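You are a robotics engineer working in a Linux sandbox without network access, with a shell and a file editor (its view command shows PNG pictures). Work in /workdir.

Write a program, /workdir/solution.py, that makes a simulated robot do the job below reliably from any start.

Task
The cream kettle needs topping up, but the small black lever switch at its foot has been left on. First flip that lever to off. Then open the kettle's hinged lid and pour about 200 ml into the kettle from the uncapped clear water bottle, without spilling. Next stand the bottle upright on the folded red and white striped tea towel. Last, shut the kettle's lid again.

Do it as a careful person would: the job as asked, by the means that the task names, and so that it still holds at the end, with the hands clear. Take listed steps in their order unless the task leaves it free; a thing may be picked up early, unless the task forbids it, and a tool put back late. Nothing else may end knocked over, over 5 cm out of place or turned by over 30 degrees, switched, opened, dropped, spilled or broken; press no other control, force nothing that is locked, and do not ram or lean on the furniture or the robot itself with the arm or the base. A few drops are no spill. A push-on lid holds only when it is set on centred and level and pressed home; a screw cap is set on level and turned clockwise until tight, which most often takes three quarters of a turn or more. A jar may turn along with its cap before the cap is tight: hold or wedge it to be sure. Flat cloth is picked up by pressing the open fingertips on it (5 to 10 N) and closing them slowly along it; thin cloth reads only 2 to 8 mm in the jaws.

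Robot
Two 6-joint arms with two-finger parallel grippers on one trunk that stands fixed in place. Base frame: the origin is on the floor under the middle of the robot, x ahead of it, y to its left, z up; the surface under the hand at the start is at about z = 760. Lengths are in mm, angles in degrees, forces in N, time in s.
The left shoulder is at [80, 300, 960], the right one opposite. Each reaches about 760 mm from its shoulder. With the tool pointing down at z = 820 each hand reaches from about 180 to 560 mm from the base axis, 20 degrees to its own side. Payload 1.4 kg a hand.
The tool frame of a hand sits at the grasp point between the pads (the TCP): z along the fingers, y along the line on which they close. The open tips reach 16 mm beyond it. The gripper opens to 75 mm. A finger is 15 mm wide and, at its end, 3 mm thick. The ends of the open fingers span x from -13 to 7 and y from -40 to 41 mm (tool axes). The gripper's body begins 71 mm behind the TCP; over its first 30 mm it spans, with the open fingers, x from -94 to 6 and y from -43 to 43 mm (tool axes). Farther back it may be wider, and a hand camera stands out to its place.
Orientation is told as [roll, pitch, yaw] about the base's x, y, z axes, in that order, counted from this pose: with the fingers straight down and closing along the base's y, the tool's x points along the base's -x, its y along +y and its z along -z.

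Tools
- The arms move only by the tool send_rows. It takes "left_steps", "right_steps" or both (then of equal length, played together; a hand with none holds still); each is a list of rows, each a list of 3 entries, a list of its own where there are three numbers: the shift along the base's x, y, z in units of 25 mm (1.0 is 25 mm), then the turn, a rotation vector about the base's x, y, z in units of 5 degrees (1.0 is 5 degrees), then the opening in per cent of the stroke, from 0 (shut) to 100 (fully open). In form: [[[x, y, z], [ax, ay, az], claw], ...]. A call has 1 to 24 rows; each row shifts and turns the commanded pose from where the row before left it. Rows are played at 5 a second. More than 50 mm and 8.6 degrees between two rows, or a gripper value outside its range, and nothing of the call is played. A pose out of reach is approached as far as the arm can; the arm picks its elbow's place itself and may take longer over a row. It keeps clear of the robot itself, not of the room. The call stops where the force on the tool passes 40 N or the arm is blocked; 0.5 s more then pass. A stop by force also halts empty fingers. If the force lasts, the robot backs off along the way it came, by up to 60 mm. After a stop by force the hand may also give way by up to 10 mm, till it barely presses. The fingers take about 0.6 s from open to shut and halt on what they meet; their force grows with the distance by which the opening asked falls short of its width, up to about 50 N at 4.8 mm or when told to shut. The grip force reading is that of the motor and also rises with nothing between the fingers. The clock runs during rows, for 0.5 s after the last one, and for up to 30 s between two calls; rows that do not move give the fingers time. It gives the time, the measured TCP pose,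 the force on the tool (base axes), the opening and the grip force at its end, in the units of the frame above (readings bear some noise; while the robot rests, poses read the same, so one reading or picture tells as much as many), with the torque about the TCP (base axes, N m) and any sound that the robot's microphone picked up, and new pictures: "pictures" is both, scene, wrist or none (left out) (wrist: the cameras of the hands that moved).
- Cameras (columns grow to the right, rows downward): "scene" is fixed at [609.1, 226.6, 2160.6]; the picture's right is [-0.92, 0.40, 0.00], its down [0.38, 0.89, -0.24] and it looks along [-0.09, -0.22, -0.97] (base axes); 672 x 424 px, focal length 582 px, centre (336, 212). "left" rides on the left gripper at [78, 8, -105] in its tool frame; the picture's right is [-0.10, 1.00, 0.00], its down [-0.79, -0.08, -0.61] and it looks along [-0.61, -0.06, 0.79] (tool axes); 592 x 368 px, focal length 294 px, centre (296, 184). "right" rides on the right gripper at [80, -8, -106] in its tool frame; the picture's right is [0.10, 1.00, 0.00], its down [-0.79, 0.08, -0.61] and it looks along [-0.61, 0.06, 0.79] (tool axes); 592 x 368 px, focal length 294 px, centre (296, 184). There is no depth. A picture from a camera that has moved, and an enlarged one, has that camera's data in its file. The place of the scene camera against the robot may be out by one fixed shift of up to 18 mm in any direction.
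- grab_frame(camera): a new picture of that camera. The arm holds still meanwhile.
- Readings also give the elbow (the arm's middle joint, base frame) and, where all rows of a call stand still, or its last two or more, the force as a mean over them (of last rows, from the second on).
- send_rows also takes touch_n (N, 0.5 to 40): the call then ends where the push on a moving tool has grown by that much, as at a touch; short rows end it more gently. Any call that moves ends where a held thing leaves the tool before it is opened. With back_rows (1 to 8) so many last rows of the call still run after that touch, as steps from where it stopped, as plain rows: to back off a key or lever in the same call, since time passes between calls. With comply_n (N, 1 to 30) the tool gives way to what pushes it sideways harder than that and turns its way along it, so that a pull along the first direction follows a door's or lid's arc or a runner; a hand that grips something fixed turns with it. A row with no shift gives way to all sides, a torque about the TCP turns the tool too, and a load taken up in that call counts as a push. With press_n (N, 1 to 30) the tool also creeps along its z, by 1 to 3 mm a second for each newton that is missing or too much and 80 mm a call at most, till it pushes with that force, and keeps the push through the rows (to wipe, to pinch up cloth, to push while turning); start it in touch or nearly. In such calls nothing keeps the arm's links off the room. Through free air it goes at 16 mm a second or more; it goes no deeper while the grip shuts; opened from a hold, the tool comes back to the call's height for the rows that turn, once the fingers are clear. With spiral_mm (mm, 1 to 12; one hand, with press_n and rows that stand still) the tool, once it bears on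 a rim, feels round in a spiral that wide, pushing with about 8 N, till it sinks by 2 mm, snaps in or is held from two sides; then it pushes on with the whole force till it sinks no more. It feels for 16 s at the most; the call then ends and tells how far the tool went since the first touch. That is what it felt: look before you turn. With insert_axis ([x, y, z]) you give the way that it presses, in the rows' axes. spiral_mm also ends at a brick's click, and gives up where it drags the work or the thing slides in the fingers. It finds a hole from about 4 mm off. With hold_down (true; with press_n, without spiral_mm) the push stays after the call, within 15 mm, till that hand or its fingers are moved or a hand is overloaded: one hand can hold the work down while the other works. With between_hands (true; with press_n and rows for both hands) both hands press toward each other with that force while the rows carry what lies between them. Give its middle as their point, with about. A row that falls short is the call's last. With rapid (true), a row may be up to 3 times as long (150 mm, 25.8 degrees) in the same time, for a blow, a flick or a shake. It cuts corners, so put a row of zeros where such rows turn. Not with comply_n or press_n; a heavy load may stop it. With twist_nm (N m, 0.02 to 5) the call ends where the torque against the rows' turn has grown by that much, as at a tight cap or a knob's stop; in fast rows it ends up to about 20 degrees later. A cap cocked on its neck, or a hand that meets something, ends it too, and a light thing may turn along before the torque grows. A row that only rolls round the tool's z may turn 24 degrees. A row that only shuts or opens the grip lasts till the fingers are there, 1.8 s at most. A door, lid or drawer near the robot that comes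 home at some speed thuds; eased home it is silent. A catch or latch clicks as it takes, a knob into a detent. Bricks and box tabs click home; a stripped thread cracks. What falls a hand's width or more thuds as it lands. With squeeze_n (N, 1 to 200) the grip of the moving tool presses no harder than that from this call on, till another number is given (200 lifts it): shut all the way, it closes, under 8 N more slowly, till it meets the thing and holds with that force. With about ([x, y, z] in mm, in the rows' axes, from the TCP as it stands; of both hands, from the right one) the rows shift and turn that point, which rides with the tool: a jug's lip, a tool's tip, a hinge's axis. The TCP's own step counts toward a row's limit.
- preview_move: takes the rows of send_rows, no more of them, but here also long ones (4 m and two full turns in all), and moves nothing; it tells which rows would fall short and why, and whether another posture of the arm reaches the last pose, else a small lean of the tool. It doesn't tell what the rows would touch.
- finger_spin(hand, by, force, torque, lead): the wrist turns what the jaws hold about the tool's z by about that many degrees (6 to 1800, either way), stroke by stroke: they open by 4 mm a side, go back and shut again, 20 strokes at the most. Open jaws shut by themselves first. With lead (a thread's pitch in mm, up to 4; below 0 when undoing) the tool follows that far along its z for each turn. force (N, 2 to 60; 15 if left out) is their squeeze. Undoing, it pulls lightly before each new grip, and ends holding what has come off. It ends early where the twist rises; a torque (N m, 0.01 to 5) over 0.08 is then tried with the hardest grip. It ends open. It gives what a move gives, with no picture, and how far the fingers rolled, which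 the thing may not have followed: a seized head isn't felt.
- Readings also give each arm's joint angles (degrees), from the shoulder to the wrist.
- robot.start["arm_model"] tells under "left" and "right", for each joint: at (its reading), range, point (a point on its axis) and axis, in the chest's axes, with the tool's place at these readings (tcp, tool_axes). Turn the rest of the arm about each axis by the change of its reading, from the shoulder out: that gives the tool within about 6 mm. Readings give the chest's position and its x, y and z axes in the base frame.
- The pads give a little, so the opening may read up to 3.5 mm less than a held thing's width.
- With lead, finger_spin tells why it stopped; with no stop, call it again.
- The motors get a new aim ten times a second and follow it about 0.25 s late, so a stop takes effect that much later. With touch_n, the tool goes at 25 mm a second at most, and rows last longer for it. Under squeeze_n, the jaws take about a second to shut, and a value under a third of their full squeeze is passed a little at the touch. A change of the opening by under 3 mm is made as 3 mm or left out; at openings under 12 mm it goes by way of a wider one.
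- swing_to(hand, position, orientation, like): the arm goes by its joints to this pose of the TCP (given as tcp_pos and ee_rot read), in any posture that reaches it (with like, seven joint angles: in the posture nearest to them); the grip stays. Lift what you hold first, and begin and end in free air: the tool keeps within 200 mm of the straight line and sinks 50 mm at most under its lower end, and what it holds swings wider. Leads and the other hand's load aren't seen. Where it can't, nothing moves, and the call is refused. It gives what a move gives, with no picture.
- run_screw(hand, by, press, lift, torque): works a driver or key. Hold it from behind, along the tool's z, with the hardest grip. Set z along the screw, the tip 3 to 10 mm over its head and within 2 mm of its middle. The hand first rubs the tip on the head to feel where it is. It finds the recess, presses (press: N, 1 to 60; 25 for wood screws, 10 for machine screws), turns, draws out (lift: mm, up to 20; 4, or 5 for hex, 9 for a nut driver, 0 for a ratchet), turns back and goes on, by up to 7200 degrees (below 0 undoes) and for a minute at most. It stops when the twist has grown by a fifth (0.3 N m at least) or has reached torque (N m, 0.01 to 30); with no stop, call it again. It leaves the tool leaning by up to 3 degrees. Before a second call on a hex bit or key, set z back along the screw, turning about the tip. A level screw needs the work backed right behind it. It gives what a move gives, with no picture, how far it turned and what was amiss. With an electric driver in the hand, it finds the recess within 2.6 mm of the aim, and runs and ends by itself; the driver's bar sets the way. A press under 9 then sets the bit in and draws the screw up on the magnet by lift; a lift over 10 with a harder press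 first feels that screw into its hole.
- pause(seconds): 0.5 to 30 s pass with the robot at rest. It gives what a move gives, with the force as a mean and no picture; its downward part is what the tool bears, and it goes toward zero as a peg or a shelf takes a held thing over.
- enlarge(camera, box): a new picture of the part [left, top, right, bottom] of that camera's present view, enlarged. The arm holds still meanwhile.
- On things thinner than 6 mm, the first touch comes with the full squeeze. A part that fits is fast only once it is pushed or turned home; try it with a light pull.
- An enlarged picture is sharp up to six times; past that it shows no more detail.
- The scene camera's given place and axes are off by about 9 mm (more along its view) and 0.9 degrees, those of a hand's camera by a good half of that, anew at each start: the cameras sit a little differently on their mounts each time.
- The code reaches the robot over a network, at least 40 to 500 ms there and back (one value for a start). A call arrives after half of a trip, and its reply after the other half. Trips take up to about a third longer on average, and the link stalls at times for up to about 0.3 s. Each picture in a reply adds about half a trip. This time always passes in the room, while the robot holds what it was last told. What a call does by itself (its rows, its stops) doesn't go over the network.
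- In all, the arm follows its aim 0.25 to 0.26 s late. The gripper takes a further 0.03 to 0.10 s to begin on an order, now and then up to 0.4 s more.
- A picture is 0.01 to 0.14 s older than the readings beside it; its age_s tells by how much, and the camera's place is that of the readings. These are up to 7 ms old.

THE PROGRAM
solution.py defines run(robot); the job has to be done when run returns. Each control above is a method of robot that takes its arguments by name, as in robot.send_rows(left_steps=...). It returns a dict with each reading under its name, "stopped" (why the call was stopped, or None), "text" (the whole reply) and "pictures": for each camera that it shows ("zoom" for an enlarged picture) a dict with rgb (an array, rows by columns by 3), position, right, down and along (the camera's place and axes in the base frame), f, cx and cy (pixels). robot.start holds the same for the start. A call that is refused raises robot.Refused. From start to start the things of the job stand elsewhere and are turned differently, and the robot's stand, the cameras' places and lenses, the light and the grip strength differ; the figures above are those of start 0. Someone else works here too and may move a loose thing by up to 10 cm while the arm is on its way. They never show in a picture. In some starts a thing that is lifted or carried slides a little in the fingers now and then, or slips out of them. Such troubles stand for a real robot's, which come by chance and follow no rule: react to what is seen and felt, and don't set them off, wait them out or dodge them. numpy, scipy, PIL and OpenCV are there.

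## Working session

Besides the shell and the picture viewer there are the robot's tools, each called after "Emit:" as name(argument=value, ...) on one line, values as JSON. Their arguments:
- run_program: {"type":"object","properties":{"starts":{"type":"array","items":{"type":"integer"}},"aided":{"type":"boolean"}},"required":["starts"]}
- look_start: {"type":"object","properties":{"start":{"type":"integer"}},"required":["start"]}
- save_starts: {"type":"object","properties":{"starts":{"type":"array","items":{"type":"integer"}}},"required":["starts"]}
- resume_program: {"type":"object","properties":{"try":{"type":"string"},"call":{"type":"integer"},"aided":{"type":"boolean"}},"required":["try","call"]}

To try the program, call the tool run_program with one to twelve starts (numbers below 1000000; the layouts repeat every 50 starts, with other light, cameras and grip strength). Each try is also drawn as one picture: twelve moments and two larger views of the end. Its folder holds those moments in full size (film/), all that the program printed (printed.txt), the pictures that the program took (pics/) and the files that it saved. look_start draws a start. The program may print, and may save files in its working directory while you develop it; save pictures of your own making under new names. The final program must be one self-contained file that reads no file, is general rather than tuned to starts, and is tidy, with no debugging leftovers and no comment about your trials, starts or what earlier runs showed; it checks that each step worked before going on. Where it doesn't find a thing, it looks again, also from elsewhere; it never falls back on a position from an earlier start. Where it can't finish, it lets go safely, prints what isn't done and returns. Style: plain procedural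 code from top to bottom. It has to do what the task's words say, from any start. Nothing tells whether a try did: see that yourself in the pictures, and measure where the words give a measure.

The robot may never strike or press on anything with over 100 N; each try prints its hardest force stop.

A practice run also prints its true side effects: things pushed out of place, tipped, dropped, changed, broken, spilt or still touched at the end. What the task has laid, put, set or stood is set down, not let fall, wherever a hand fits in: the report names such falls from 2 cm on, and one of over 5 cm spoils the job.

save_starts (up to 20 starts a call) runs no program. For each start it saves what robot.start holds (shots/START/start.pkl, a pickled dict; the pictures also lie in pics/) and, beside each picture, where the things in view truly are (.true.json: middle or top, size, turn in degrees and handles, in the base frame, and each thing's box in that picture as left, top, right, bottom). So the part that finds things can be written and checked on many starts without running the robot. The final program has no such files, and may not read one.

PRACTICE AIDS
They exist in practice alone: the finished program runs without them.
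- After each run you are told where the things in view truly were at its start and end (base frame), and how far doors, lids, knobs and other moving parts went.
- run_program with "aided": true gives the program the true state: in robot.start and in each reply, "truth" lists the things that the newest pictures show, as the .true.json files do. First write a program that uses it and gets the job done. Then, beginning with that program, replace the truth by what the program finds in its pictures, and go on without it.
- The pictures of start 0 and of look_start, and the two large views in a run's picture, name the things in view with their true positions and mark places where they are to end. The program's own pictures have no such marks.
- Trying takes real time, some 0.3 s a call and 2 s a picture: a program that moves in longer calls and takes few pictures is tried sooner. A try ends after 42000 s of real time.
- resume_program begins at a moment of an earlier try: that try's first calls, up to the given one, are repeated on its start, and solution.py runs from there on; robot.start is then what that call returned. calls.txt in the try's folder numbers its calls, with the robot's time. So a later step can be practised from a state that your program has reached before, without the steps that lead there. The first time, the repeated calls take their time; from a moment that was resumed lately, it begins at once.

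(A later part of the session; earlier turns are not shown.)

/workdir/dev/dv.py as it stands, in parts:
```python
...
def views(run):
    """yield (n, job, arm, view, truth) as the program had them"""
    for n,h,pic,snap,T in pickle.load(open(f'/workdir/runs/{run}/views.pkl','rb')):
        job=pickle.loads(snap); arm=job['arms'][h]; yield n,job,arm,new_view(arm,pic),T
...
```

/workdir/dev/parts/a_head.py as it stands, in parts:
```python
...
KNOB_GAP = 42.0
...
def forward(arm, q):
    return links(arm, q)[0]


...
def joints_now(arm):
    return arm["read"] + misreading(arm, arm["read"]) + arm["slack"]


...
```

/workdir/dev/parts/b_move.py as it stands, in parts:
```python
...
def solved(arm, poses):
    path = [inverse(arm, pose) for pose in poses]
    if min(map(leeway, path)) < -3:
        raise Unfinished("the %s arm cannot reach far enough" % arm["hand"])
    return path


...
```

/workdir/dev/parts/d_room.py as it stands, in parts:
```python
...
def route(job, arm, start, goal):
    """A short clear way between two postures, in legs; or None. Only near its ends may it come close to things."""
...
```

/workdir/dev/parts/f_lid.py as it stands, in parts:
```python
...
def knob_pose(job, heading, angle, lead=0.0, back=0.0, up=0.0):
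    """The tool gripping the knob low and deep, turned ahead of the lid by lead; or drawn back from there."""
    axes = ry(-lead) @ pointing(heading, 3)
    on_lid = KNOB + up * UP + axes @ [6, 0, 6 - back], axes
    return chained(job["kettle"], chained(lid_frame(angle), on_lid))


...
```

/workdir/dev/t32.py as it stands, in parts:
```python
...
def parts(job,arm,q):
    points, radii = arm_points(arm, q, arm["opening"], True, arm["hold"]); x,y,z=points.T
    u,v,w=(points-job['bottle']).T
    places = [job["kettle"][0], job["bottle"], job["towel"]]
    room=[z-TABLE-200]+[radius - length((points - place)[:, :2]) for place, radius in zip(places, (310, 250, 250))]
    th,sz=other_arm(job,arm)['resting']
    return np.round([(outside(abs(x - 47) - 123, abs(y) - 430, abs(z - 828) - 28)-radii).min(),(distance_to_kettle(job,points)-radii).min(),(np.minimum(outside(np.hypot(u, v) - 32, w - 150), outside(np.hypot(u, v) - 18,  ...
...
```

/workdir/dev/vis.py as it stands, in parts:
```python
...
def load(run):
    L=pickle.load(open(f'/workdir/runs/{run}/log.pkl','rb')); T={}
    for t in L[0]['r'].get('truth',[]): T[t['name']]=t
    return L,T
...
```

```bash
cd /workdir/dev && cat parts/g_carry.py parts/h_run.py hook.py build.py dry.txt ed.py dv.py
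```

```text
# ---------------------------------------------------------------- planning for the bottle

def grip_of(pitch, height):
    """The bottle's pose in the hand that takes it from the side."""
    axes = pointing(0, pitch)
    return inverted((height * UP + (13 - 0.45 * pitch) * axes[:, 2], axes))


def holding(bottle, hold):
    """The tool pose that gives the held bottle this pose."""
    return chained(bottle, inverted(hold))


def standing(foot, heading, back=0.0, up=0.0):
    return foot + circle(-back, up, heading), rz(heading)


def pouring(job, way, tilt):
    """The bottle's pose at a tilt, with its lip over the kettle from 45 degrees on."""
    heading, spin, high = way
    lip = placed(job["kettle"], [4, 0, RIM]) + circle(-24 - 2.3 * max(45 - tilt, 0), high + 0.9 * (85 - tilt), heading)
    axes = rz(heading) @ ry(tilt)
    return lip - axes @ LIP, axes @ rz(spin)


def rate(job, arm, hold, bottles, gap, floor=-np.inf):
    """How easily the bottle is held at these poses, by the joints' leeway and the room; 0 will not do."""
    path = []
    for bottle in bottles:
        path.append(inverse(arm, holding(bottle, hold)))
        if leeway(path[-1]) < max(3, floor):
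            return -1.0
    room = min(clearance(job, dict(arm, hold=hold), q, gap) for q in path)
    return min(min(map(leeway, path)), 1.5 * (room - 6), 20)


def best_side(job, arm, hold, foot):
    """The rating and heading of the best way to reach a bottle that stands at foot."""
    offsets = (0, 0), (0, 45), (BOTTLE_NEAR, 15)
    ratings = [(rate(job, arm, hold, [standing(foot, heading, *offset) for offset in offsets], STROKE), heading)
               for heading in range(-180, 180, 8)]
    return max(ratings, key=lambda entry: entry[0] - abs(wrapped(entry[1] - bearing(foot - arm["root"]))) / 30
               - 99 * (entry[0] <= 0))


def best_pour(job, arm, hold):
    """The rating of the best way to pour, and its heading, the bottle's spin and the lip's height."""
    best = -1.0, None
    spout = bearing(job["kettle"][1][:, 0])
    for high, spin, heading in itertools.product((35, 47, 60, 75), (90, 105, 75, 120, 60), range(70, 291, 11)):
        cost = (high - 35) / 5 + abs(spin - 90) / 10
        for way in ((spout + heading, spin, high), (spout + heading, -spin, high)):
            if 20 - cost > best[0]:
                bottles = [pouring(job, way, tilt) for tilt in (93, 0, 75, 60, 45, 22)]
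                rating = rate(dict(job, lid=LID_OPEN), arm, hold, bottles, 64, best[0] + cost)
                if rating > 0:
                    best = max(best, (max(rating - cost, rating / 20), way), key=lambda entry: entry[0])
    return best


def plan_bottle(job):
    """The arm that serves best to take, pour and set down; its pose before the pour; its grip and way to pour."""
    best = 0.0, None
    for (pitch, height, cost), arm in itertools.product(GRIPS, job["arms"].values()):
        hold = grip_of(pitch, height)
        rating = min(best_side(job, arm, hold, job[name])[0] for name in ("bottle", "towel"))
        if max(rating - cost, rating / 20) > best[0]:
            ease, way = best_pour(job, arm, hold)
            rating = min(rating, ease + 5) if way else 0
            best = max(best, (max(rating - cost, rating / 20), (arm, hold, way)), key=lambda entry: entry[0])
    if best[1] is None:
        raise Unfinished("neither arm can take the bottle, pour from it and reach the towel")
    arm, hold, way = best[1]
    return arm, holding(pouring(job, way, 0), hold), (hold, way)


# ---------------------------------------------------------------- handling the bottle

def bottle_now(arm):
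    return chained(tool_now(arm), arm["hold"])


def carry(job, arm, goal):
    """Take the bottle upright to a pose, swinging it round the shoulder."""
    def polar(pose):
        offset = pose[0] - arm["root"]
        return np.array([length(offset[:2]), bearing(offset), offset[2],
                         wrapped(bearing(pose[1][:, 0]) - bearing(offset))])

    start, end = polar(bottle_now(arm)), polar(goal)
    detours = itertools.product((0, 50, 100, 150, -50), (0, 60, 140))
    for inward, upward in sorted(detours, key=lambda detour: abs(detour[0]) + detour[1]):
        t = np.linspace(0, 1, 25)[:, None]
        places = start + t * (end - start) + np.minimum(1, 4 * np.minimum(t, 1 - t)) * [-inward, 0, upward, 0]
        path = [inverse(arm, holding((arm["root"] + circle(out, z, swing), rz(swing + turn)), arm["hold"]))
                for out, swing, z, turn in places]
        if min(map(leeway, path)) > 0:
            room = [clearance(job, arm, q, arm["gap"]) for q in path]
            if min(room) > min(20, room[0] - 4, room[-1] - 4):
                follow(job, arm, path[1:], 20)
                return check_hold(job, arm)
    raise Unfinished("no clear way for the bottle")


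def check_hold(job, arm):
    """Make sure that the bottle is still in the hand, and see where it sits there."""
    if arm["gap"] < 45:
        arm.update(hold=None, load=0.0)
        raise Slipped("the bottle slipped out of the hand")
    pose, shown = fit_bottle(look(job, arm), bottle_now(arm), [3, 1.5, 8, 0.3, 3, 0])
    if shown[1] > 0.2 and shown[2] > 0.15:
        arm["hold"] = chained(inverted(tool_now(arm)), pose)


def sight_bottle(job, arm, doubt):
    """Refresh the standing bottle's place from the hand before it. Returns whether it is where it was."""
    pose, shown = fit_bottle(look(job, arm), (job["bottle"], np.eye(3)), [doubt, doubt, 3, 0.5, 0.5, 0])
    there = shown[1] > 0.3 and shown[2] > 0.1 and length(pose[0] - job["bottle"]) < 2 * doubt
    if there:
        job["bottle"] = pose[0]
    return there


def take_bottle(job, arm, hold):
    """Grip the bottle from the side and lift it. Returns whether it is in the hand."""
    heading = best_side(job, arm, hold, job["bottle"])[1]
    near = holding(standing(job["bottle"], heading, BOTTLE_NEAR, 15), hold)
    travel(job, arm, solved(arm, [near])[0])
    if all(sight_bottle(job, arm, doubt) and reach(job, arm, holding(standing(job["bottle"], heading, back), hold))
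           for back, doubt in ((62, 12), (30, 5), (0, 4))):
        for _ in range(2):
            set_fingers(job, arm, 0, squeeze_n=20)
        if 50 < arm["gap"] < 66:
            arm.update(hold=hold, load=0.48)
            reach(job, arm, holding(standing(job["bottle"], heading, 0, 45), hold), 8, 4)
            if arm["gap"] > 45:
                return True
    arm.update(hold=None, load=0.0)
    set_fingers(job, arm, STROKE, squeeze_n=200)
    glide(job, arm, near)
    return False


def weigh(job, arm):
    """The load in grams, from how far the soft arm hangs below its command when rocked out of its friction."""
    middle = inverse(arm["told"], arm["aim"])
    rock = np.array([0, 2.2, -2.0, 1.5, 0, 0])
    ends, hang = (0, *(1, -1) * 4, 0), []
    for start, end in zip(ends, ends[1:]):
        shares = [*np.linspace(start, end, 7)[1:], end, end]
        send(job, arm, [forward(arm["told"], middle + share * rock) for share in shares])
        hang.append(arm["aim"][0][2] - forward(arm["told"], arm["read"])[0][2])
    q = arm["read"]
    per_gram = (forward(arm, q + give_to_load(arm, q, 0.1))[0][2] - forward(arm, q)[0][2]) / 100
    return np.mean(hang[:-1]) / per_gram


def tip(job, arm, way, start, end, speed, load=None):
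    tilts = np.linspace(start, end, 2 + int(abs(end - start) / 4))[1:]
    path = solved(arm, [holding(pouring(job, way, tilt), arm["hold"]) for tilt in tilts])
    return follow(job, arm, path, speed, load=load)


def pour(job, arm, way, tare):
    """Tilt the bottle as far as its shape asks for, weigh it, and add what is missing."""
    before = None
    for attempt in range(4):
        reach(job, arm, holding(pouring(job, way, 0), arm["hold"]), tolerance=3)
        mass = weigh(job, arm) - tare
        check_hold(job, arm)
        job["poured"] += 0 if before is None else before - mass
        missing, water, before = WANTED - job["poured"], mass - BOTTLE_MASS, mass
        if missing < 18 or water < 30 or attempt == 3:
            break
        arm["sag"] = arm["sag"] + give_to_load(arm, arm["read"], arm["load"] - mass / 1000)
        arm["load"] = mass / 1000
        brink = np.interp(water, HELD_BACK, AT_TILT) - 4
        tilt = np.interp(water - missing - STILL_RUNNING, HELD_BACK, AT_TILT)
        if not tip(job, arm, way, 0, 55, 20):
            reach(job, arm, holding(pouring(job, way, 55), arm["hold"]), tolerance=3)
            if not tip(job, arm, way, 55, brink, 15):
                tip(job, arm, way, brink, tilt, 5.8 * 1.5 * (tilt - brink) / 22, (mass - missing) / 1000)
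        tip(job, arm, way, np.degrees(np.arccos(bottle_now(arm)[1][2, 2])), 45, 45)
        tip(job, arm, way, 45, 0, 20)
    if abs(missing) > 40:
        print("About %.0f ml went into the kettle instead of %.0f." % (job["poured"], WANTED))


def bring_to_kettle(job, arm, way):
    """Carry the bottle to the kettle and see with the other hand that the kettle is still there."""
    for _ in range(3):
        if way is None:
            break
        carry(job, arm, pouring(job, way, 0))
        pose = observe(job, placed(job["kettle"], [0, 0, 110]), lambda job, _, view: spot_kettle(job, view, 0.3),
                       lambda sight: abs(length(sight) - 420) / 10 + abs(elevation(sight) - 20) / 2, 300, 700)
        if pose is None or length(pose[0] - job["kettle"][0]) < 20:
            return way
        job["kettle"] = pose
        way = best_pour(job, arm, arm["hold"])[1]
    raise Unfinished("the kettle has been moved out of reach")


def fill_kettle(job):
    for _ in range(4):
        find(job, "bottle")
        arm, (hold, way) = face_kettle(job, plan_bottle)
        travel(job, arm, solved(arm, [holding(pouring(job, way, 0), hold)])[0])
        tare = weigh(job, arm)
        try:
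            if take_bottle(job, arm, hold):
                pour(job, arm, bring_to_kettle(job, arm, way), tare)
                return
        except Slipped:
            set_fingers(job, arm, STROKE, squeeze_n=200)
        park(job, arm)
    raise Unfinished("the bottle could not be taken")


def set_down(job, arm, foot):
    """Lower the bottle until the place bears it, let go and draw back."""
    heading = best_side(job, arm, arm["hold"], foot)[1]
    carry(job, arm, standing(foot, heading, 0, 40))
    reach(job, arm, holding(standing(foot, heading, 0, 10), arm["hold"]), tolerance=2.5)
    glide(job, arm, holding(standing(foot, heading, 0, -3), arm["hold"]), 4, push=NO_PUSH)
    glide(job, arm, holding(standing(foot, heading, 0, -3), arm["hold"]), 6, push=NO_PUSH, load=0.0)
    hold, job["bottle"] = arm["hold"], bottle_now(arm)[0]
    glide(job, arm, tool_now(arm), 6, push=NO_PUSH)
    arm["hold"] = None
    set_fingers(job, arm, STROKE, squeeze_n=200)
    for back, up in ((35, 3), (BOTTLE_NEAR, 15)):
        glide(job, arm, holding(standing(job["bottle"], heading, back, up), hold), 8)


def stand_bottle(job):
    arm = next(arm for arm in job["arms"].values() if arm["hold"] is not None)
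    hold = arm["hold"]
    for _ in range(3):
        if arm["hold"] is not None or take_bottle(job, arm, hold):
            find(job, "towel")
            set_down(job, arm, job["towel"])
        standing_there = sight_bottle(job, arm, 10)
        park(job, arm)
        if not standing_there:
            find(job, "bottle")
        find(job, "towel")
        if length((job["bottle"] - job["towel"])[:2]) < 40:
            return
    raise Unfinished("the bottle does not stand on the towel")


# ---------------------------------------------------------------- the job

def new_job(robot):
    job = dict(robot=robot, arms={hand: new_arm(robot, hand) for hand in SIDES},
               kettle=None, bottle=None, towel=None, lid=0.0, poured=0.0, clicked=False)
    for arm in job["arms"].values():
        new_view(arm, robot.start["pictures"][arm["hand"]])
    return job


def let_go(job):
    """Stand the bottle down if it is held, open the fingers and draw the hands back."""
    for arm in job["arms"].values():
        try:
            if arm["hold"] is not None:
                set_down(job, arm, job["bottle"])
            glide(job, arm, tool_now(arm), push=NO_PUSH)
            if arm["opening"] == 0:
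                set_fingers(job, arm, min(arm["gap"] + 20, STROKE), squeeze_n=200)
                glide(job, arm, backed(tool_now(arm), 55))
            park(job, arm)
        except (Unfinished, job["robot"].Refused) as trouble:
            print("The %s hand is not clear: %s." % (arm["hand"], trouble))


def run(robot):
    job = new_job(robot)
    steps = [("find the kettle, the bottle and the towel", survey), ("flip the lever off", switch_off),
             ("open the lid", open_lid), ("pour the water", fill_kettle),
             ("stand the bottle on the towel", stand_bottle), ("shut the lid", shut_lid)]
    for index, (_, step) in enumerate(steps):
        try:
            step(job)
        except (Unfinished, robot.Refused) as trouble:
            print("Stopped: %s. Not done: %s." % (trouble, "; ".join(name for name, _ in steps[index:])))
            let_go(job)
            return
    print("Done; about %.0f ml were poured." % job["poured"])


# ================= development hooks
import sys,time,pickle,traceback
np.set_printoptions(precision=1,suppress=True,linewidth=220)
_out=None
def P(*a): print(*a,file=_out,flush=True)
class Tap:
    def __init__(s,robot):
        s._r=robot; s.start=robot.start; s.Refused=robot.Refused; s.log=[('start',{},robot.start)]; s.truth={}; s.n=0; s.t=0; s._note(robot.start)
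    def _note(s,r):
        s.t=r.get('t',s.t)
        for t in r.get('truth',[]):
            o=s.truth.get(t['name']); s.truth[t['name']]=t
            if o and 'centre' in t and length(np.subtract(o['centre'],t['centre']))>8 and t['name'] not in('kettle lid','kettle switch','lid','dial') and 'cord' not in t['name'] and not (t['name']=='water bottle' and _job and any(a['hold'] is not None for a in _job[0]['arms'].values())): P('   MOVED',s.n,t['name'],o['centre'],t['centre'],t.get('tilt'))
    def __getattr__(s,name):
        f=getattr(s._r,name)
        def call(**kw):
            t0=time.time(); r=f(**kw); r['real']=time.time()-t0; s.n+=1; s._note(r)
            s.log.append((name,kw,r))
            odd=[l for l in r['text'].split('\n') if not l.startswith(('left_','right_','t:','chest','head')) and 'joints allow' not in l] if name not in('grab_frame','enlarge') else []
            if odd or r.get('stopped'): P('   !',s.n,name,r.get('stopped'),str(odd)[:200])
            return r
        return call
def _tr(job,n,k): return job['robot'].truth.get(n,{}).get(k)
def _kerr(job):
    k=job['robot'].truth.get('kettle')
    if not k or job['kettle'] is None: return ''
    a=np.radians(k['yaw']); K=np.array(k['centre'])-31.4*np.array([np.cos(a),np.sin(a),0]); K[2]=760
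    return f"Kerr {job['kettle'][0]-K} {wrapped(bearing(job['kettle'][1][:,0])-k['yaw']-180):.1f} tilt {k['tilt']}"
def _berr(job,p):
    b=job['robot'].truth.get('water bottle')
    return '' if not b or p is None else f"Berr {placed(p,[0,0,106.5])-b['centre']} tilt {np.degrees(np.arccos(min(1,p[1][2,2]))):.1f}/{b['tilt']}"
def _snap(job):
    j={k:v for k,v in job.items() if k!='robot'}
    j['arms']={h:{k:v for k,v in a.items() if k not in('views','brightest')} for h,a in job['arms'].items()}
    return pickle.dumps(j)
_snaps={}; _views=[]
def _wrap(name,show):
    f=globals()[name]
    def g(job,*a,**k):
        n0=job['robot'].n
        if name in STEPS: _snaps[name]=(n0,_snap(job))
        r=f(job,*a,**k)
        s=show(job,r,*a)
        if s is not None: P(f"{n0:3d}-{job['robot'].n:3d} {job['robot'].t:5.0f} {name}",s)
        return r
    globals()[name]=g
STEPS=('survey','switch_off','open_lid','fill_kettle','stand_bottle','shut_lid')
for _n in STEPS: _wrap(_n,lambda job,r:'=====')
_wrap('study_kettle',lambda job,r,arm,*a:f"{arm['hand']} {len(arm['views'])} {_kerr(job)} off {arm['offsets']}")
_wrap('sight_kettle',lambda job,r,arm,*a:f"{arm['hand']} {arm['read'].round()} {_kerr(job)}")
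_wrap('find',lambda job,r,name:f"{name} {job[name]} true {_tr(job,'water bottle' if name=='bottle' else 'folded tea towel','centre')}")
_wrap('plan_hook',lambda job,r:(r[0]['hand'],r[2]))
_wrap('plan_knob',lambda job,r:(r[0]['hand'],r[2]))
_wrap('plan_bottle',lambda job,r:(r[0]['hand'],r[2][0][0],np.array(r[2][1])))
_wrap('lever_angle',lambda job,r,arm:(arm['hand'],float(r),_tr(job,'kettle switch','now'),_kerr(job)))
_wrap('lid_angle',lambda job,r,arm:(arm['hand'],float(r),_tr(job,'kettle lid','now'),_kerr(job)))
_wrap('grip_knob',lambda job,r,arm,*a:(bool(r),arm['gap']))
_wrap('knob_held_at',lambda job,r,arm:(np.array(r),arm['gap']))
_wrap('set_fingers',lambda job,r,arm,o:(arm['gap'],job['robot'].log[-1][2][arm['hand']+'_finger_force']) if o==0 else None)
_wrap('reach',lambda job,r,arm,pose,*a:None if r else f"MISS {tool_now(arm)[0]-pose[0]}")
_wrap('sight_bottle',lambda job,r,arm,d:f"{r} {_berr(job,(job['bottle'],np.eye(3)))}")
_wrap('check_hold',lambda job,r,arm:f"{arm['hold'][0]} {np.degrees(arm['hold'][1][:,2])} {_berr(job,bottle_now(arm))} gap {arm['gap']}")
_wrap('weigh',lambda job,r,arm:round(r))
_wrap('tip',lambda job,r,arm,way,a,b,*x:f"{a:.1f}->{b:.1f} is {np.degrees(np.arccos(bottle_now(arm)[1][2,2])):.1f} lip {within(job['kettle'],placed(bottle_now(arm),rz(-way[1])@LIP))} {r} real {job['robot'].log[-1][2]['real']:.0f}")
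_wrap('bring_to_kettle',lambda job,r,*a:f"{np.array(r)} {_kerr(job)}")
_wrap('set_down',lambda job,r,arm,foot:f"{job['bottle']} foot {foot}")
_nv=new_view
def new_view(arm,picture):
    v=_nv(arm,picture)
    if _job: _views.append((_job[0]['robot'].n,arm['hand'],dict(rgb=picture['rgb'],f=picture['f'],cx=picture['cx'],cy=picture['cy']),_snap(_job[0]),dict(_job[0]['robot'].truth)))
    return v
_job=[]; _nj=new_job
def new_job(robot):
    if RESUME:
        job=pickle.loads(pickle.load(open(f'/workdir/runs/{RESUME[0]}/snaps.pkl','rb'))[RESUME[1]][1]); job['robot']=robot
        for a in job['arms'].values(): a.update(views=[],brightest=0)
        for n in STEPS[:STEPS.index(RESUME[1])]: globals()[n]=lambda job:None
    else: job=_nj(robot)
    for n in SKIP: globals()[n]=lambda job:None
    _job[:]=[job]; return job
_run=run
def run(robot):
    global _out
    _out=open('out.txt','w'); tap=Tap(robot); t=time.time()
    try: _run(tap)
    except Exception: P(traceback.format_exc()); print(traceback.format_exc()[-500:])
    P('calls',tap.n,'real',round(time.time()-t),'cpu',round(time.process_time()))
    pickle.dump([(n,k,{a:b for a,b in r.items() if a!='pictures'}) for n,k,r in tap.log],open('log.pkl','wb'))
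    pickle.dump(_snaps,open('snaps.pkl','wb')); pickle.dump(_views,open('views.pkl','wb'))
RESUME=None; SKIP=()
"""build.py final | build.py dev ['extra code']"""
import sys,glob
s=''.join(open(f).read() for f in sorted(glob.glob('/workdir/dev/parts/*.py')))
if sys.argv[1]!='final': s+=open('/workdir/dev/hook.py').read()+'\n'.join(sys.argv[2:])+'\n'
compile(s,'solution.py','exec'); open('/workdir/solution.py','w').write(s); print(len(s.split('\n')),'lines')
AT_TILT=[60]*14; WANTED=19.0
_w=weigh
def weigh(job,arm):
    r=_w(job,arm)
    if arm['hold'] is not None: job['weighed']=job.get('weighed',-1)+1; r-=19*job['weighed']
    return r
def sub(f,a,b,n=1):
    p='/workdir/dev/parts/'+f; s=open(p).read(); assert a in s,(f,a); open(p,'w').write(s.replace(a,b) if n==0 else s.replace(a,b,n))
def put(f,name,new):
    """replace top-level function `name` (new may be '' or several functions)"""
    import re
    p='/workdir/dev/parts/'+f; s=open(p).read(); m=re.search(r'^def %s\(.*?(?=^def |^# ----|\Z)'%name,s,re.S|re.M); assert m,name
    tail=s[m.end():]; new=new.strip('\n')
    open(p,'w').write(s[:m.start()]+(new+('\n\n\n' if tail else '\n') if new else '')+tail)
"""dev harness: loads parts, logs robot calls"""
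import sys,glob,pickle,time,traceback,os
import numpy as np
np.set_printoptions(precision=1,suppress=True,linewidth=200)
for _f in sorted(glob.glob('/workdir/dev/parts/*.py')): exec(compile(open(_f).read(),_f,'exec'),globals())
class Tap:
    def __init__(s,robot):
        s._r=robot; s.start=robot.start; s.Refused=robot.Refused; s.log=[('start',{},robot.start)]; s.truth={}; s.n=0; s._note(robot.start)
    def _note(s,r):
        for t in r.get('truth',[]): s.truth[t['name']]=t
    def __getattr__(s,name):
        f=getattr(s._r,name)
        def call(**kw):
            t0=time.time(); r=f(**kw); r['real']=time.time()-t0; s.n+=1; s.log.append((name,kw,r)); s._note(r)
            odd=[l for l in r['text'].split('\n') if not l.startswith(('left_','right_','t:','chest','head')) and 'joints allow' not in l] if name not in('grab_frame','enlarge') else []
            if odd or r.get('stopped'): print('   !',s.n,name,r.get('stopped'),odd)
            return r
        return call
def true_kettle(T):
    k=T['kettle']; a=np.radians(k['yaw']); K=np.array(k['centre'])-31.4*np.array([np.cos(a),np.sin(a),0]); K[2]=760
    return K,rz(k['yaw']+180)
def dump(job,name='job.pkl'):
    j={k:v for k,v in job.items() if k not in('robot','seen','reply')}
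    j['arms']={h:{k:v for k,v in a.items() if k!='views'} for h,a in job['arms'].items()}
    j['calls']=job['robot'].n
    pickle.dump(j,open(name,'wb'))
def restore(robot,path):
    job=pickle.load(open(path,'rb')); job['robot']=robot; job['seen']=[]
    for a in job['arms'].values(): a['views']=[]
    return job
def harness(robot,body,quiet=True):
    if quiet: sys.stdout=open('out.txt','w',buffering=1)
    tap=Tap(robot); t=time.time()
    try: body(tap)
    except Exception: print(traceback.format_exc()); sys.__stdout__.write(traceback.format_exc()[-600:])
    finally:
        print('calls',tap.n,'real',round(time.time()-t),'cpu',round(time.process_time())); pickle.dump(tap.log,open('log.pkl','wb'))
def say(job,arm,tag,pose=None):
    now=tool_now(arm); e='' if pose is None else f"err {now[0]-pose[0]} {turn_of(now[1]@pose[1].T)}"
    print(f"{job['robot'].n:3d} {job['reply']['t']:6.1f} {arm['hand'][0]} {tag:10s}",now[0],e,'F',arm['force'],'T',list(arm['torque'].round(2).tolist()),'gap',arm['gap'],job['reply'][arm['hand']+'_finger_force'])
def tile(ims,cols,w=None,out='/workdir/dev/s.png'):
    ims=[np.clip(i,0,255).astype(np.uint8) for i in ims]
    w=w or ims[0].shape[1]; h=round(ims[0].shape[0]*w/ims[0].shape[1])
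    ims=[cv2.resize(i,(w,h),interpolation=cv2.INTER_AREA if i.shape[1]>w else cv2.INTER_CUBIC) for i in ims]
    ims+= [ims[0]*0]*(-len(ims)%cols)
    cv2.imwrite(out,np.vstack([np.hstack(ims[i:i+cols]) for i in range(0,len(ims),cols)])[...,::-1])
def replay(run,jobfile):
    """yield (n, job, arm, view, reply) for each wrist picture of a logged run"""
    L=pickle.load(open(f'/workdir/runs/{run}/log.pkl','rb')); job=pickle.load(open(jobfile if '/' in jobfile else f'/workdir/runs/{run}/{jobfile}','rb'))
    job['truth']={}
    for a in job['arms'].values(): a.setdefault('slack',np.zeros(6)); a.setdefault('tcp',WRIST_TO_TCP)
    for n,(name,kw,r) in enumerate(L):
        for t in r.get('truth',[]): job['truth'][t['name']]=t
        if 'left_tcp_pos' in r:
            for a in job['arms'].values(): take_readings(a,r)
        if name in('grab_frame','enlarge') and kw['camera'] in SIDES:
            arm=job['arms'][kw['camera']]; yield n,job,arm,new_view(arm,list(r['pictures'].values())[0]),r
def dots(im,uv,col=(0,255,0),r=1.2):
    for u in np.reshape(uv,(-1,2)): cv2.circle(im,tuple(int(x) for x in np.round((np.clip(u,-99,3000)-.5)*16)),int(r*16),col,-1,cv2.LINE_AA,4)
    return im
def lines(im,uv,col=(0,255,0),closed=True):
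    cv2.polylines(im,[np.round((np.clip(uv,-999,3000)-.5)*16).astype(np.int32)],closed,col,1,cv2.LINE_AA,4); return im
def views(run):
    """yield (n, job, arm, view, truth) as the program had them"""
    for n,h,pic,snap,T in pickle.load(open(f'/workdir/runs/{run}/views.pkl','rb')):
        job=pickle.loads(snap); arm=job['arms'][h]; yield n,job,arm,new_view(arm,pic),T
def label(v,s,w=592):
    im=np.ascontiguousarray(np.clip(v['rgb'] if isinstance(v,dict) else v,0,255).astype(np.uint8)); cv2.putText(im,str(s),(5,20),0,.6,(0,255,0),2); return im
```

```bash
cd /workdir && ls runs | tail -15 && cat dev/t37.py dev/t34.py dev/t32.py && cat runs/024_start20/out.txt | cut -c1-200
```

```text
018_start0
019_start0
020_start0
021_start0
022_start1
022_start12
023_start1
023_start12
023_start26
024_start12
024_start20
024_start26
024_start37
024_start43
024_start47
from dv import *
ims=[]
for run in sys.argv[1].split(','):
    out=[]
    for n,job,arm,v,T in views(run):
        if T['kettle switch']['now']<13: break
        KT=true_kettle(T)
        if v['f']<330:
            u=pixels(v,v['camera'],KT[0]+[0,0,110])
            if length(u-[296,120])>100: continue
            v['share']=0; p=fit_kettle(v,KT,5,30); out.append(f"{n}{arm['hand'][0]}:{v['share']:.2f}")
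            if v['share']<.72 and len(ims)<12 and 'edges' in v:
                cam=chained(inverted(p or KT),v['camera']); k=4; x0,y0=np.clip((u-[100,90]).astype(int),0,[392,188])
                im=cv2.resize(np.clip(v['rgb'],0,255).astype(np.uint8)[y0:y0+180,x0:x0+200],None,fx=k,fy=k,interpolation=cv2.INTER_CUBIC)
                dots(im,(pixels(v,cam,kettle_outline(cam[0])[0])-[x0,y0])*k,(255,0,0),3); dots(im,(v['edges'][1]-[x0,y0])*k,(0,255,0),3); ims.append(label(im,f"{run[4:]} {out[-1]}"))
    print(run,*out)
tile(ims,4,400)
from dv import *
run=sys.argv[1]; a,b=map(int,sys.argv[2:4]); cols=int(sys.argv[4]); w=int(sys.argv[5]); ims=[]
for n,job,arm,v,T in views(run):
    if a<=n<=b: ims.append(label(v,f"{n} {arm['hand'][0]} {v['camera'][0].round().astype(int)}"))
tile(ims[:int(sys.argv[6]) if len(sys.argv)>6 else 12],cols,w)
from dv import *
def last_job(run):
    V=pickle.load(open(f'/workdir/runs/{run}/views.pkl','rb')); job=pickle.loads(V[-1][3]); L=pickle.load(open(f'/workdir/runs/{run}/log.pkl','rb'))
    r=[x[2] for x in L if 'left_tcp_pos' in x[2]]
    return job,r,L
def parts(job,arm,q):
    points, radii = arm_points(arm, q, arm["opening"], True, arm["hold"]); x,y,z=points.T
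    u,v,w=(points-job['bottle']).T
    places = [job["kettle"][0], job["bottle"], job["towel"]]
    room=[z-TABLE-200]+[radius - length((points - place)[:, :2]) for place, radius in zip(places, (310, 250, 250))]
    th,sz=other_arm(job,arm)['resting']
    return np.round([(outside(abs(x - 47) - 123, abs(y) - 430, abs(z - 828) - 28)-radii).min(),(distance_to_kettle(job,points)-radii).min(),(np.minimum(outside(np.hypot(u, v) - 32, w - 150), outside(np.hypot(u, v) - 18, w - 213))-radii).min(),np.max(room,0)[:-6].min(),(z-radii).min()-TABLE-12,(length(points[:,None]-th)-radii[:,None]-sz).min()-25])
if __name__=='__main__':
  for s,h in ((1,'right'),(12,'left'),(26,'right')):
    job,r,L=last_job(f'023_start{s}'); arm=job['arms'][h]
    if s==1: a=joints_now(arm); b=PARKED+[-12,0,0,0,0,0]
    else:
        _,p,(hold,way)=plan_bottle(job); a=inverse(arm,p); hd=best_side(job,arm,hold,job['bottle'])[1]; b=inverse(arm,holding(standing(job['bottle'],hd,BOTTLE_NEAR,15),hold))
    print(s,a,b,forward(arm,a)[0],forward(arm,b)[0]); t=time.time(); [clearance(job,arm,a) for _ in range(100)]; print('ms',(time.time()-t)*10)
    for q in [a]+joint_line(a,b)[::3]: print('  ',q.round(),forward(arm,q)[0].round(),parts(job,arm,q))
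    t=time.time(); legs=route(job,arm,a,b); print('route',time.time()-t)
    for leg in legs: print('  leg',leg[-1].round(),forward(arm,leg[-1])[0].round(),[round(clearance(job,arm,q)) for q in leg])
  6- 21    53 study_kettle left 6 Kerr [14.   2.3 -0.5] 1.1 tilt 0 off [-0.   0.   0.7 -3.7  2.5 -1.8]
 21- 40   102 study_kettle right 6 Kerr [ 6.9 -1.6  0.3] -0.2 tilt 0 off [-0.  -0.9  0.4  0.  -1.3  1. ]
 40- 56   125 find bottle [551.6 181.  760. ] true [541.0, 182.0, 866.0]
 56- 89   217 find towel [ 379.8 -156.3  777. ] true [381.0, -154.0, 768.0]
 89-112   278 study_kettle left 12 Kerr [ 7.3  5.1 -0.6] 1.3 tilt 0 off [-0.  -0.5 -0.1 -2.6  2.4 -2. ]
112-132   329 study_kettle right 12 Kerr [ 4.8 -1.8 -0. ] -0.2 tilt 0 off [-0.  -1.   0.2  0.7 -1.3  1.1]
  0-132   329 survey =====
135-136   336 lever_angle ('left', 14.0, 14.0, 'Kerr [ 8.1  4.1 -1. ] 1.2 tilt 0')
138-138   342 plan_hook ('right', (20, 33, -90))
138-146   354 sight_kettle right [ 35.  35. 124. -52. -40. -63.] Kerr [ 6.9  0.1 -0.4] -0.5 tilt 0
153-154   369 set_fingers (26.6, 7.8)
154-155   370 set_fingers (25.2, 17.1)
   ! 156 send_rows None ['heard: click']
155-156   372 set_fingers (18.0, 24.7)
166-167   394 lever_angle ('left', -1.0, 0.0, 'Kerr [ 8.7  4.8 -1.4] 1.2 tilt 0')
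138-169   401 switch_off =====
169-169   401 plan_knob ('right', -80)
169-171   405 sight_kettle right [ 16.  18. 117. -13.   3.  -2.] Kerr [7.6 1.2 0.3] -0.6 tilt 0
177-178   416 set_fingers (21.6, 58.2)
171-178   416 grip_knob (True, 21.6)
178-178   416 knob_held_at (array([-0.1,  0.7]), 21.6)
179-179   419 knob_held_at (array([0.7, 1.4]), 21.6)
180-180   421 knob_held_at (array([6.6, 4.5]), 21.6)
186-187   431 set_fingers (21.6, 58.4)
191-191   452 knob_held_at (array([79.9,  4.4]), 21.6)
199-200   470 lid_angle ('right', 86.0, 82.0, 'Kerr [ 2.5 -0.5  1.7] 0.8 tilt 0')
169-201   474 open_lid =====
201-209   484 find bottle [548.2 187.1 760. ] true [541.0, 182.0, 866.0]
209-209   484 plan_bottle ('right', array([86.5,  0. , 27.5]), array([302.8,  90. ,  75. ]))
209-211   489 sight_kettle right [16. 21. 92. 23.  3. -2.] Kerr [ 6.3 -0.1 -0.3] -0.6 tilt 0
213-222   513 weigh 24
224-225   517 sight_bottle True Berr [6.7 5.2 5. ] tilt 0.0/0
227-228   520 sight_bottle True Berr [6.1 4.9 4.3] tilt 0.0/0
229-230   522 sight_bottle True Berr [7.2 5.8 4. ] tilt 0.0/0
232-233   527 set_fingers (56.4, 16.7)
233-234   529 set_fingers (56.4, 16.1)
238-239   541 check_hold [81.4  1.2 31.2] [-52.9   0.1 -22. ] Berr [6.4 2.1 3.1] tilt 2.6/1 gap 56.4
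237-242   549 bring_to_kettle [302.8  90.   75. ] Kerr [ 6.3 -0.1 -0.3] -0.6 tilt 0
243-252   570 weigh 467
252-253   570 check_hold [81.2  1.4 31.6] [-52.8   0.1 -22.3] Berr [5.7 2.7 2. ] tilt 1.6/1 gap 56.4
253-255   577 tip 0.0->55.0 is 54.4 lip [ 23.3  13.8 325.5] None real 6
257-258   581 tip 55.0->56.0 is 55.8 lip [ 24.1  13.1 309.6] None real 2
258-259   586 tip 56.0->60.0 is 60.1 lip [ 24.   12.9 308.6] None real 9
259-260   588 tip 60.1->45.0 is 45.3 lip [ 24.2  12.2 324. ] None real 4
260-261   593 tip 45.0->0.0 is 1.9 lip [109.5  67.7 345.9] None real 9
263-272   615 weigh 460
272-273   615 check_hold [80.5  1.4 32.7] [-52.5   0.1 -23.1] Berr [5.7 1.5 2.8] tilt 3.3/0 gap 56.4
201-273   615 fill_kettle =====
323-324   750 check_hold [81.7  1.5 32.4] [-52.5   0.1 -22.9] Berr [5.7 5.1 4.6] tilt 0.9/1 gap 56.4
322-333   769 set_down [551.2 190.3 764.7] foot [548.2 187.8 763.5]
calls 336 real 987 cpu 35
```

```bash
cd /workdir && cat runs/024_start43/out.txt | cut -c1-200 | tail -50
```

```text
259-260   604 sight_bottle True Berr [-6.6  4.5  7.9] tilt 0.0/0
262-263   610 set_fingers (55.8, 16.5)
263-264   611 set_fingers (54.7, 16.3)
   ! 265 send_rows stopped in row 20 (right hand): the held thing left the tool; the commanded pose is now the measured one ['stopped in row 20 (right hand): the held thing left the tool; the commande
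264-265   617 reach MISS [10.8 11.2 38.6]
270-286   654 find bottle [432.9 208.1 760. ] true [435.0, 208.0, 866.0]
286-286   654 plan_bottle ('right', array([86.5,  0. , 27.5]), array([315.,  60.,  60.]))
286-289   663 sight_kettle right [ 44.  20. 113.  -3. -32.  22.] Kerr [-3.   6.1  0.6] 1.8 tilt 0
291-300   689 weigh 18
302-303   694 sight_bottle True Berr [-6.9  6.6  7.5] tilt 0.0/0
304-305   696 sight_bottle True Berr [-6.9  6.1  7.7] tilt 0.0/0
309-310   703 sight_bottle True Berr [-5.7  6.6  8.6] tilt 0.0/0
311-312   708 set_fingers (54.6, 15.9)
312-313   709 set_fingers (54.6, 16.2)
316-317   720 check_hold [86.8 -2.8 29.7] [-53.    0.  -21.7] Berr [ 0.1 -0.9  6.4] tilt 2.4/1 gap 54.6
315-320   730 bring_to_kettle [315.  60.  60.] Kerr [-3.   6.1  0.6] 1.8 tilt 0
323-332   756 weigh 468
332-333   756 check_hold [85.9 -2.8 31. ] [-52.7   0.1 -22.6] Berr [-1.1 -0.1  6.8] tilt 1.0/1 gap 54.6
333-335   764 tip 0.0->55.0 is 53.9 lip [ 20.7  17.  298.4] None real 6
336-337   766 tip 55.0->56.0 is 56.0 lip [ 21.7  17.3 298. ] None real 2
337-338   772 tip 56.0->60.0 is 59.7 lip [ 20.9  17.7 295.4] None real 9
338-339   774 tip 59.7->45.0 is 45.6 lip [ 18.5  15.3 299.3] None real 3
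339-340   779 tip 45.0->0.0 is 0.6 lip [ 96.1  89.4 345.7] None real 8
340-349   800 weigh 463
349-350   800 check_hold [86.9 -3.1 29.9] [-52.9   0.1 -22.1] Berr [-0.9 -0.5  6.3] tilt 0.5/2 gap 54.6
198-350   800 fill_kettle =====
350-357   820 find towel [302.1 -60.5 777. ] true [304.0, -61.0, 768.0]
359-360   829 check_hold [87.8 -3.  28.8] [-53.2   0.1 -21.4] Berr [-0.8  1.   5.1] tilt 0.6/2 gap 54.6
357-367   845 set_down [306.2 -53.5 781.3] foot [302.1 -60.5 777. ]
367-368   845 sight_bottle True Berr [-2.6  2.9  3.2] tilt 0.0/0
372-384   893 find towel [300.8 -59.2 777. ] true [304.0, -61.0, 768.0]
350-384   893 stand_bottle =====
386-387   898 lid_angle ('left', 80.0, 82.0, 'Kerr [-3.1  0.9 -0.3] 0.9 tilt 0')
388-388   903 plan_knob ('left', -80)
388-391   908 sight_kettle left [-43.   4. 113.  17.  18. -19.] Kerr [ 1.  -1.3 -0.5] 0.1 tilt 0
   MOVED 393 kettle [600.0, -40.0, 874.0] [610.0, -48.0, 876.0] 2
404-405   936 set_fingers (0.0, 34.5)
391-405   936 grip_knob (False, 0.0)
   MOVED 408 kettle [620.0, -52.0, 879.0] [612.0, -46.0, 878.0] 3
   MOVED 410 water bottle [298.0, -61.0, 884.0] [306.0, -62.0, 883.0] 0
414-415   958 lid_angle ('left', 76.0, 81.9, 'Kerr [ 1.  -2.2  4.9] 1.6 tilt 3')
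416-416   964 plan_knob ('right', -80)
416-418   968 sight_kettle right [ 19.  -9. 129.   9.  18.  71.] Kerr [-9.9  1.3  9.1] 2.7 tilt 3
424-425   983 set_fingers (22.4, 51.4)
418-425   983 grip_knob (True, 22.4)
   ! 429 send_rows None ['heard: click']
429-429  1005 knob_held_at (array([-1.3, -2.1]), 22.3)
437-438  1024 lid_angle ('right', -2.0, -0.0, 'Kerr [ 3.8 16.7  5.6] 3.5 tilt 3')
384-439  1028 shut_lid =====
calls 439 real 1182 cpu 47
```

```bash
cd /workdir/dev && export OMP_NUM_THREADS=1 && cat > t38.py <<'E'
from t32 import *
run='024_start43'
L=pickle.load(open(f'/workdir/runs/{run}/log.pkl','rb'))
for n,job,arm,v,T in views(run):
    if n==391: break
print(n,arm['hand'],job['lid'],job['kettle'][0],job['bottle'])
for i in range(389,400):
    name,kw,r=L[i]
    if 'left_tcp_pos' in r: print(i,name,len(kw.get('left_steps',[])),r['left_tcp_pos'],r['left_ee_rot'],r['left_ft_force'],r['left_joint angles'],r['stopped'])
arm['opening']=KNOB_GAP
g=solved(arm,[knob_pose(job,-80,job['lid'],back=55,up=8)])[0]
print(g,parts(job,arm,g))
legs=route(job,arm,joints_now(arm),g)
for leg in legs:
    for q in leg: print(q.round(),forward(arm,q)[0].round(),parts(job,arm,q))
E
python3 t38.py
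```

```text
391 left 81.93838912760226 [597.4  -7.7 759.7] [303.4 -58.1 779.7]
389 send_rows 15 [395.7, 43.6, 1005.3] [-1.7, -47.3, -16.0] [-0.7, 2.5, 0.9] [42.4, 2.6, 0.0, 105.9, 26.8, 107.5, 18.4] None
390 send_rows 3 [394.0, 39.9, 968.9] [-2.2, -47.9, -15.9] [1.1, -0.3, 2.1] [43.0, 3.7, 0.0, 113.5, 17.5, 107.7, 18.7] None
392 send_rows 4 [393.8, 40.1, 967.4] [-2.0, -47.7, -16.0] [-0.7, 1.5, 0.7] [43.0, 3.9, 0.0, 113.4, 17.5, 107.7, 18.7] None
393 send_rows 23 [592.3, 10.3, 1085.6] [99.7, -7.2, -89.6] [-7.3, 3.5, 1.9] [42.5, 42.9, 0.0, 85.9, -52.1, 133.4, -91.9] None
394 send_rows 6 [549.2, -64.0, 1047.4] [99.8, -10.7, -83.5] [-3.5, 9.4, 1.0] [52.4, 57.2, 0.0, 69.7, -56.0, 149.4, -95.7] None
395 send_rows 5 [558.0, -79.7, 1049.4] [100.4, -10.7, -86.8] [-4.7, 9.8, -0.2] [52.4, 59.3, 0.0, 65.5, -53.3, 146.2, -94.7] None
396 send_rows 4 [559.4, -83.5, 1051.2] [100.7, -11.0, -88.1] [3.7, -2.1, -2.0] [52.4, 59.3, 0.0, 65.1, -52.8, 144.9, -94.1] None
397 send_rows 4 [559.5, -83.6, 1051.7] [100.7, -10.5, -88.1] [-3.0, 6.6, -1.0] [52.4, 59.4, 0.0, 65.1, -52.9, 144.8, -94.7] None
398 send_rows 3 [559.9, -85.2, 1053.0] [100.9, -10.6, -88.6] [-0.4, 2.4, -2.4] [52.4, 59.3, 0.0, 64.9, -52.8, 144.4, -94.4] None
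399 send_rows 3 [559.8, -85.2, 1052.9] [100.9, -10.8, -88.6] [-2.5, 5.9, -1.8] [52.4, 59.3, 0.0, 64.9, -52.9, 144.4, -94.4] None
[-54.3  57.4  69.6 -53.7  57.5  95.6] [139.   9.  -3.  79. 192. 142.]
[-43.   5. 113.  18.  19. -14.] [411.  43. 964.] [145. 117.  63.  69. 176. 282.]
[-43.   7. 112.  15.  20. -10.] [423.  39. 967.] [151. 104.  66.  71. 176. 277.]
[-43.   8. 111.  13.  21.  -6.] [435.  36. 970.] [157.  92.  71.  71. 174. 272.]
[-43.   9. 110.  10.  22.  -2.] [447.  33. 974.] [165.  79.  76.  71. 172. 268.]
[-43.  11. 109.   8.  23.   2.] [459.  30. 977.] [174.  68.  79.  69. 171. 264.]
[-43.  12. 108.   5.  24.   6.] [470.  28. 981.] [183.  58.  82.  65. 171. 260.]
[-43.  14. 107.   3.  25.  10.] [481.  25. 985.] [194.  50.  87.  63. 171. 256.]
[-43.  15. 106.   0.  26.  14.] [492.  23. 989.] [195.  43.  92.  58. 172. 253.]
[-43.  17. 105.  -2.  27.  17.] [502.  21. 994.] [195.  34.  98.  56. 173. 251.]
[-42.  18. 104.  -5.  28.  21.] [512.  19. 998.] [194.  25. 100.  66. 175. 249.]
[-42.  20. 103.  -7.  29.  25.] [ 521.   18. 1003.] [192.  16.  98.  75. 177. 247.]
[-42.  21. 102. -10.  30.  29.] [ 530.   16. 1007.] [191.  12.  97.  83. 180. 246.]
[-42.  22. 101. -12.  31.  33.] [ 539.   15. 1012.] [190.  15.  97.  91. 183. 245.]
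[-42.  24. 100. -15.  32.  37.] [ 547.   14. 1016.] [189.  19.  96.  98. 187. 245.]
[-42.  25.  99. -17.  33.  41.] [ 554.   13. 1021.] [187.  23.  95. 105. 191. 245.]
[-42.  27.  98. -20.  34.  45.] [ 562.   13. 1025.] [186.  21.  95. 110. 195. 246.]
[-42.  28.  97. -23.  35.  49.] [ 568.   12. 1030.] [184.  19.  95. 116. 200. 248.]
[-42.  30.  96. -25.  36.  53.] [ 574.   12. 1034.] [183.  18.  95. 120. 204. 249.]
[-42.  31.  95. -28.  37.  57.] [ 580.   12. 1038.] [181.  18.  95. 124. 209. 248.]
[-42.  33.  94. -30.  38.  61.] [ 585.   12. 1042.] [179.  18.  92. 127. 214. 246.]
[-42.  34.  93. -33.  39.  65.] [ 589.   13. 1046.] [178.  17.  88. 130. 219. 245.]
[-42.  35.  92. -35.  40.  69.] [ 593.   13. 1050.] [176.  11.  84. 133. 224. 245.]
[-42.  37.  91. -38.  41.  73.] [ 596.   14. 1053.] [174.   6.  80. 135. 229. 244.]
[-42.  38.  90. -40.  42.  77.] [ 599.   15. 1056.] [172.   1.  76. 137. 232. 244.]
[-42.  40.  89. -43.  43.  81.] [ 602.   16. 1059.] [170.  -3.  73. 138. 233. 244.]
[-42.  41.  88. -45.  44.  85.] [ 604.   17. 1061.] [167.  -3.  70. 139. 234. 244.]
[-42.  43.  87. -48.  45.  89.] [ 605.   19. 1063.] [165.  -1.  68. 140. 233. 244.]
[-42.  44.  86. -50.  46.  93.] [ 607.   20. 1065.] [163.   2.  65. 140. 226. 245.]
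[-44.  47.  83. -51.  48.  94.] [ 599.   -3. 1062.] [158.   1.  48. 149. 220. 225.]
[-47.  49.  79. -52.  51.  94.] [ 589.  -25. 1058.] [154.  -0.  31. 141. 214. 205.]
[-49.  52.  76. -52.  53.  95.] [ 578.  -47. 1053.] [149.   2.  16. 119. 207. 184.]
[-52.  55.  73. -53.  55.  95.] [ 565.  -68. 1048.] [144.  -5.   4.  95. 199. 163.]
[-54.  57.  70. -54.  57.  96.] [ 552.  -88. 1042.] [139.   9.  -3.  79. 192. 142.]
```

```bash
cd /workdir/dev && export OMP_NUM_THREADS=1 && python3 t34.py 024_start20 273 325 4 400 16
```

```text
(no output)
```

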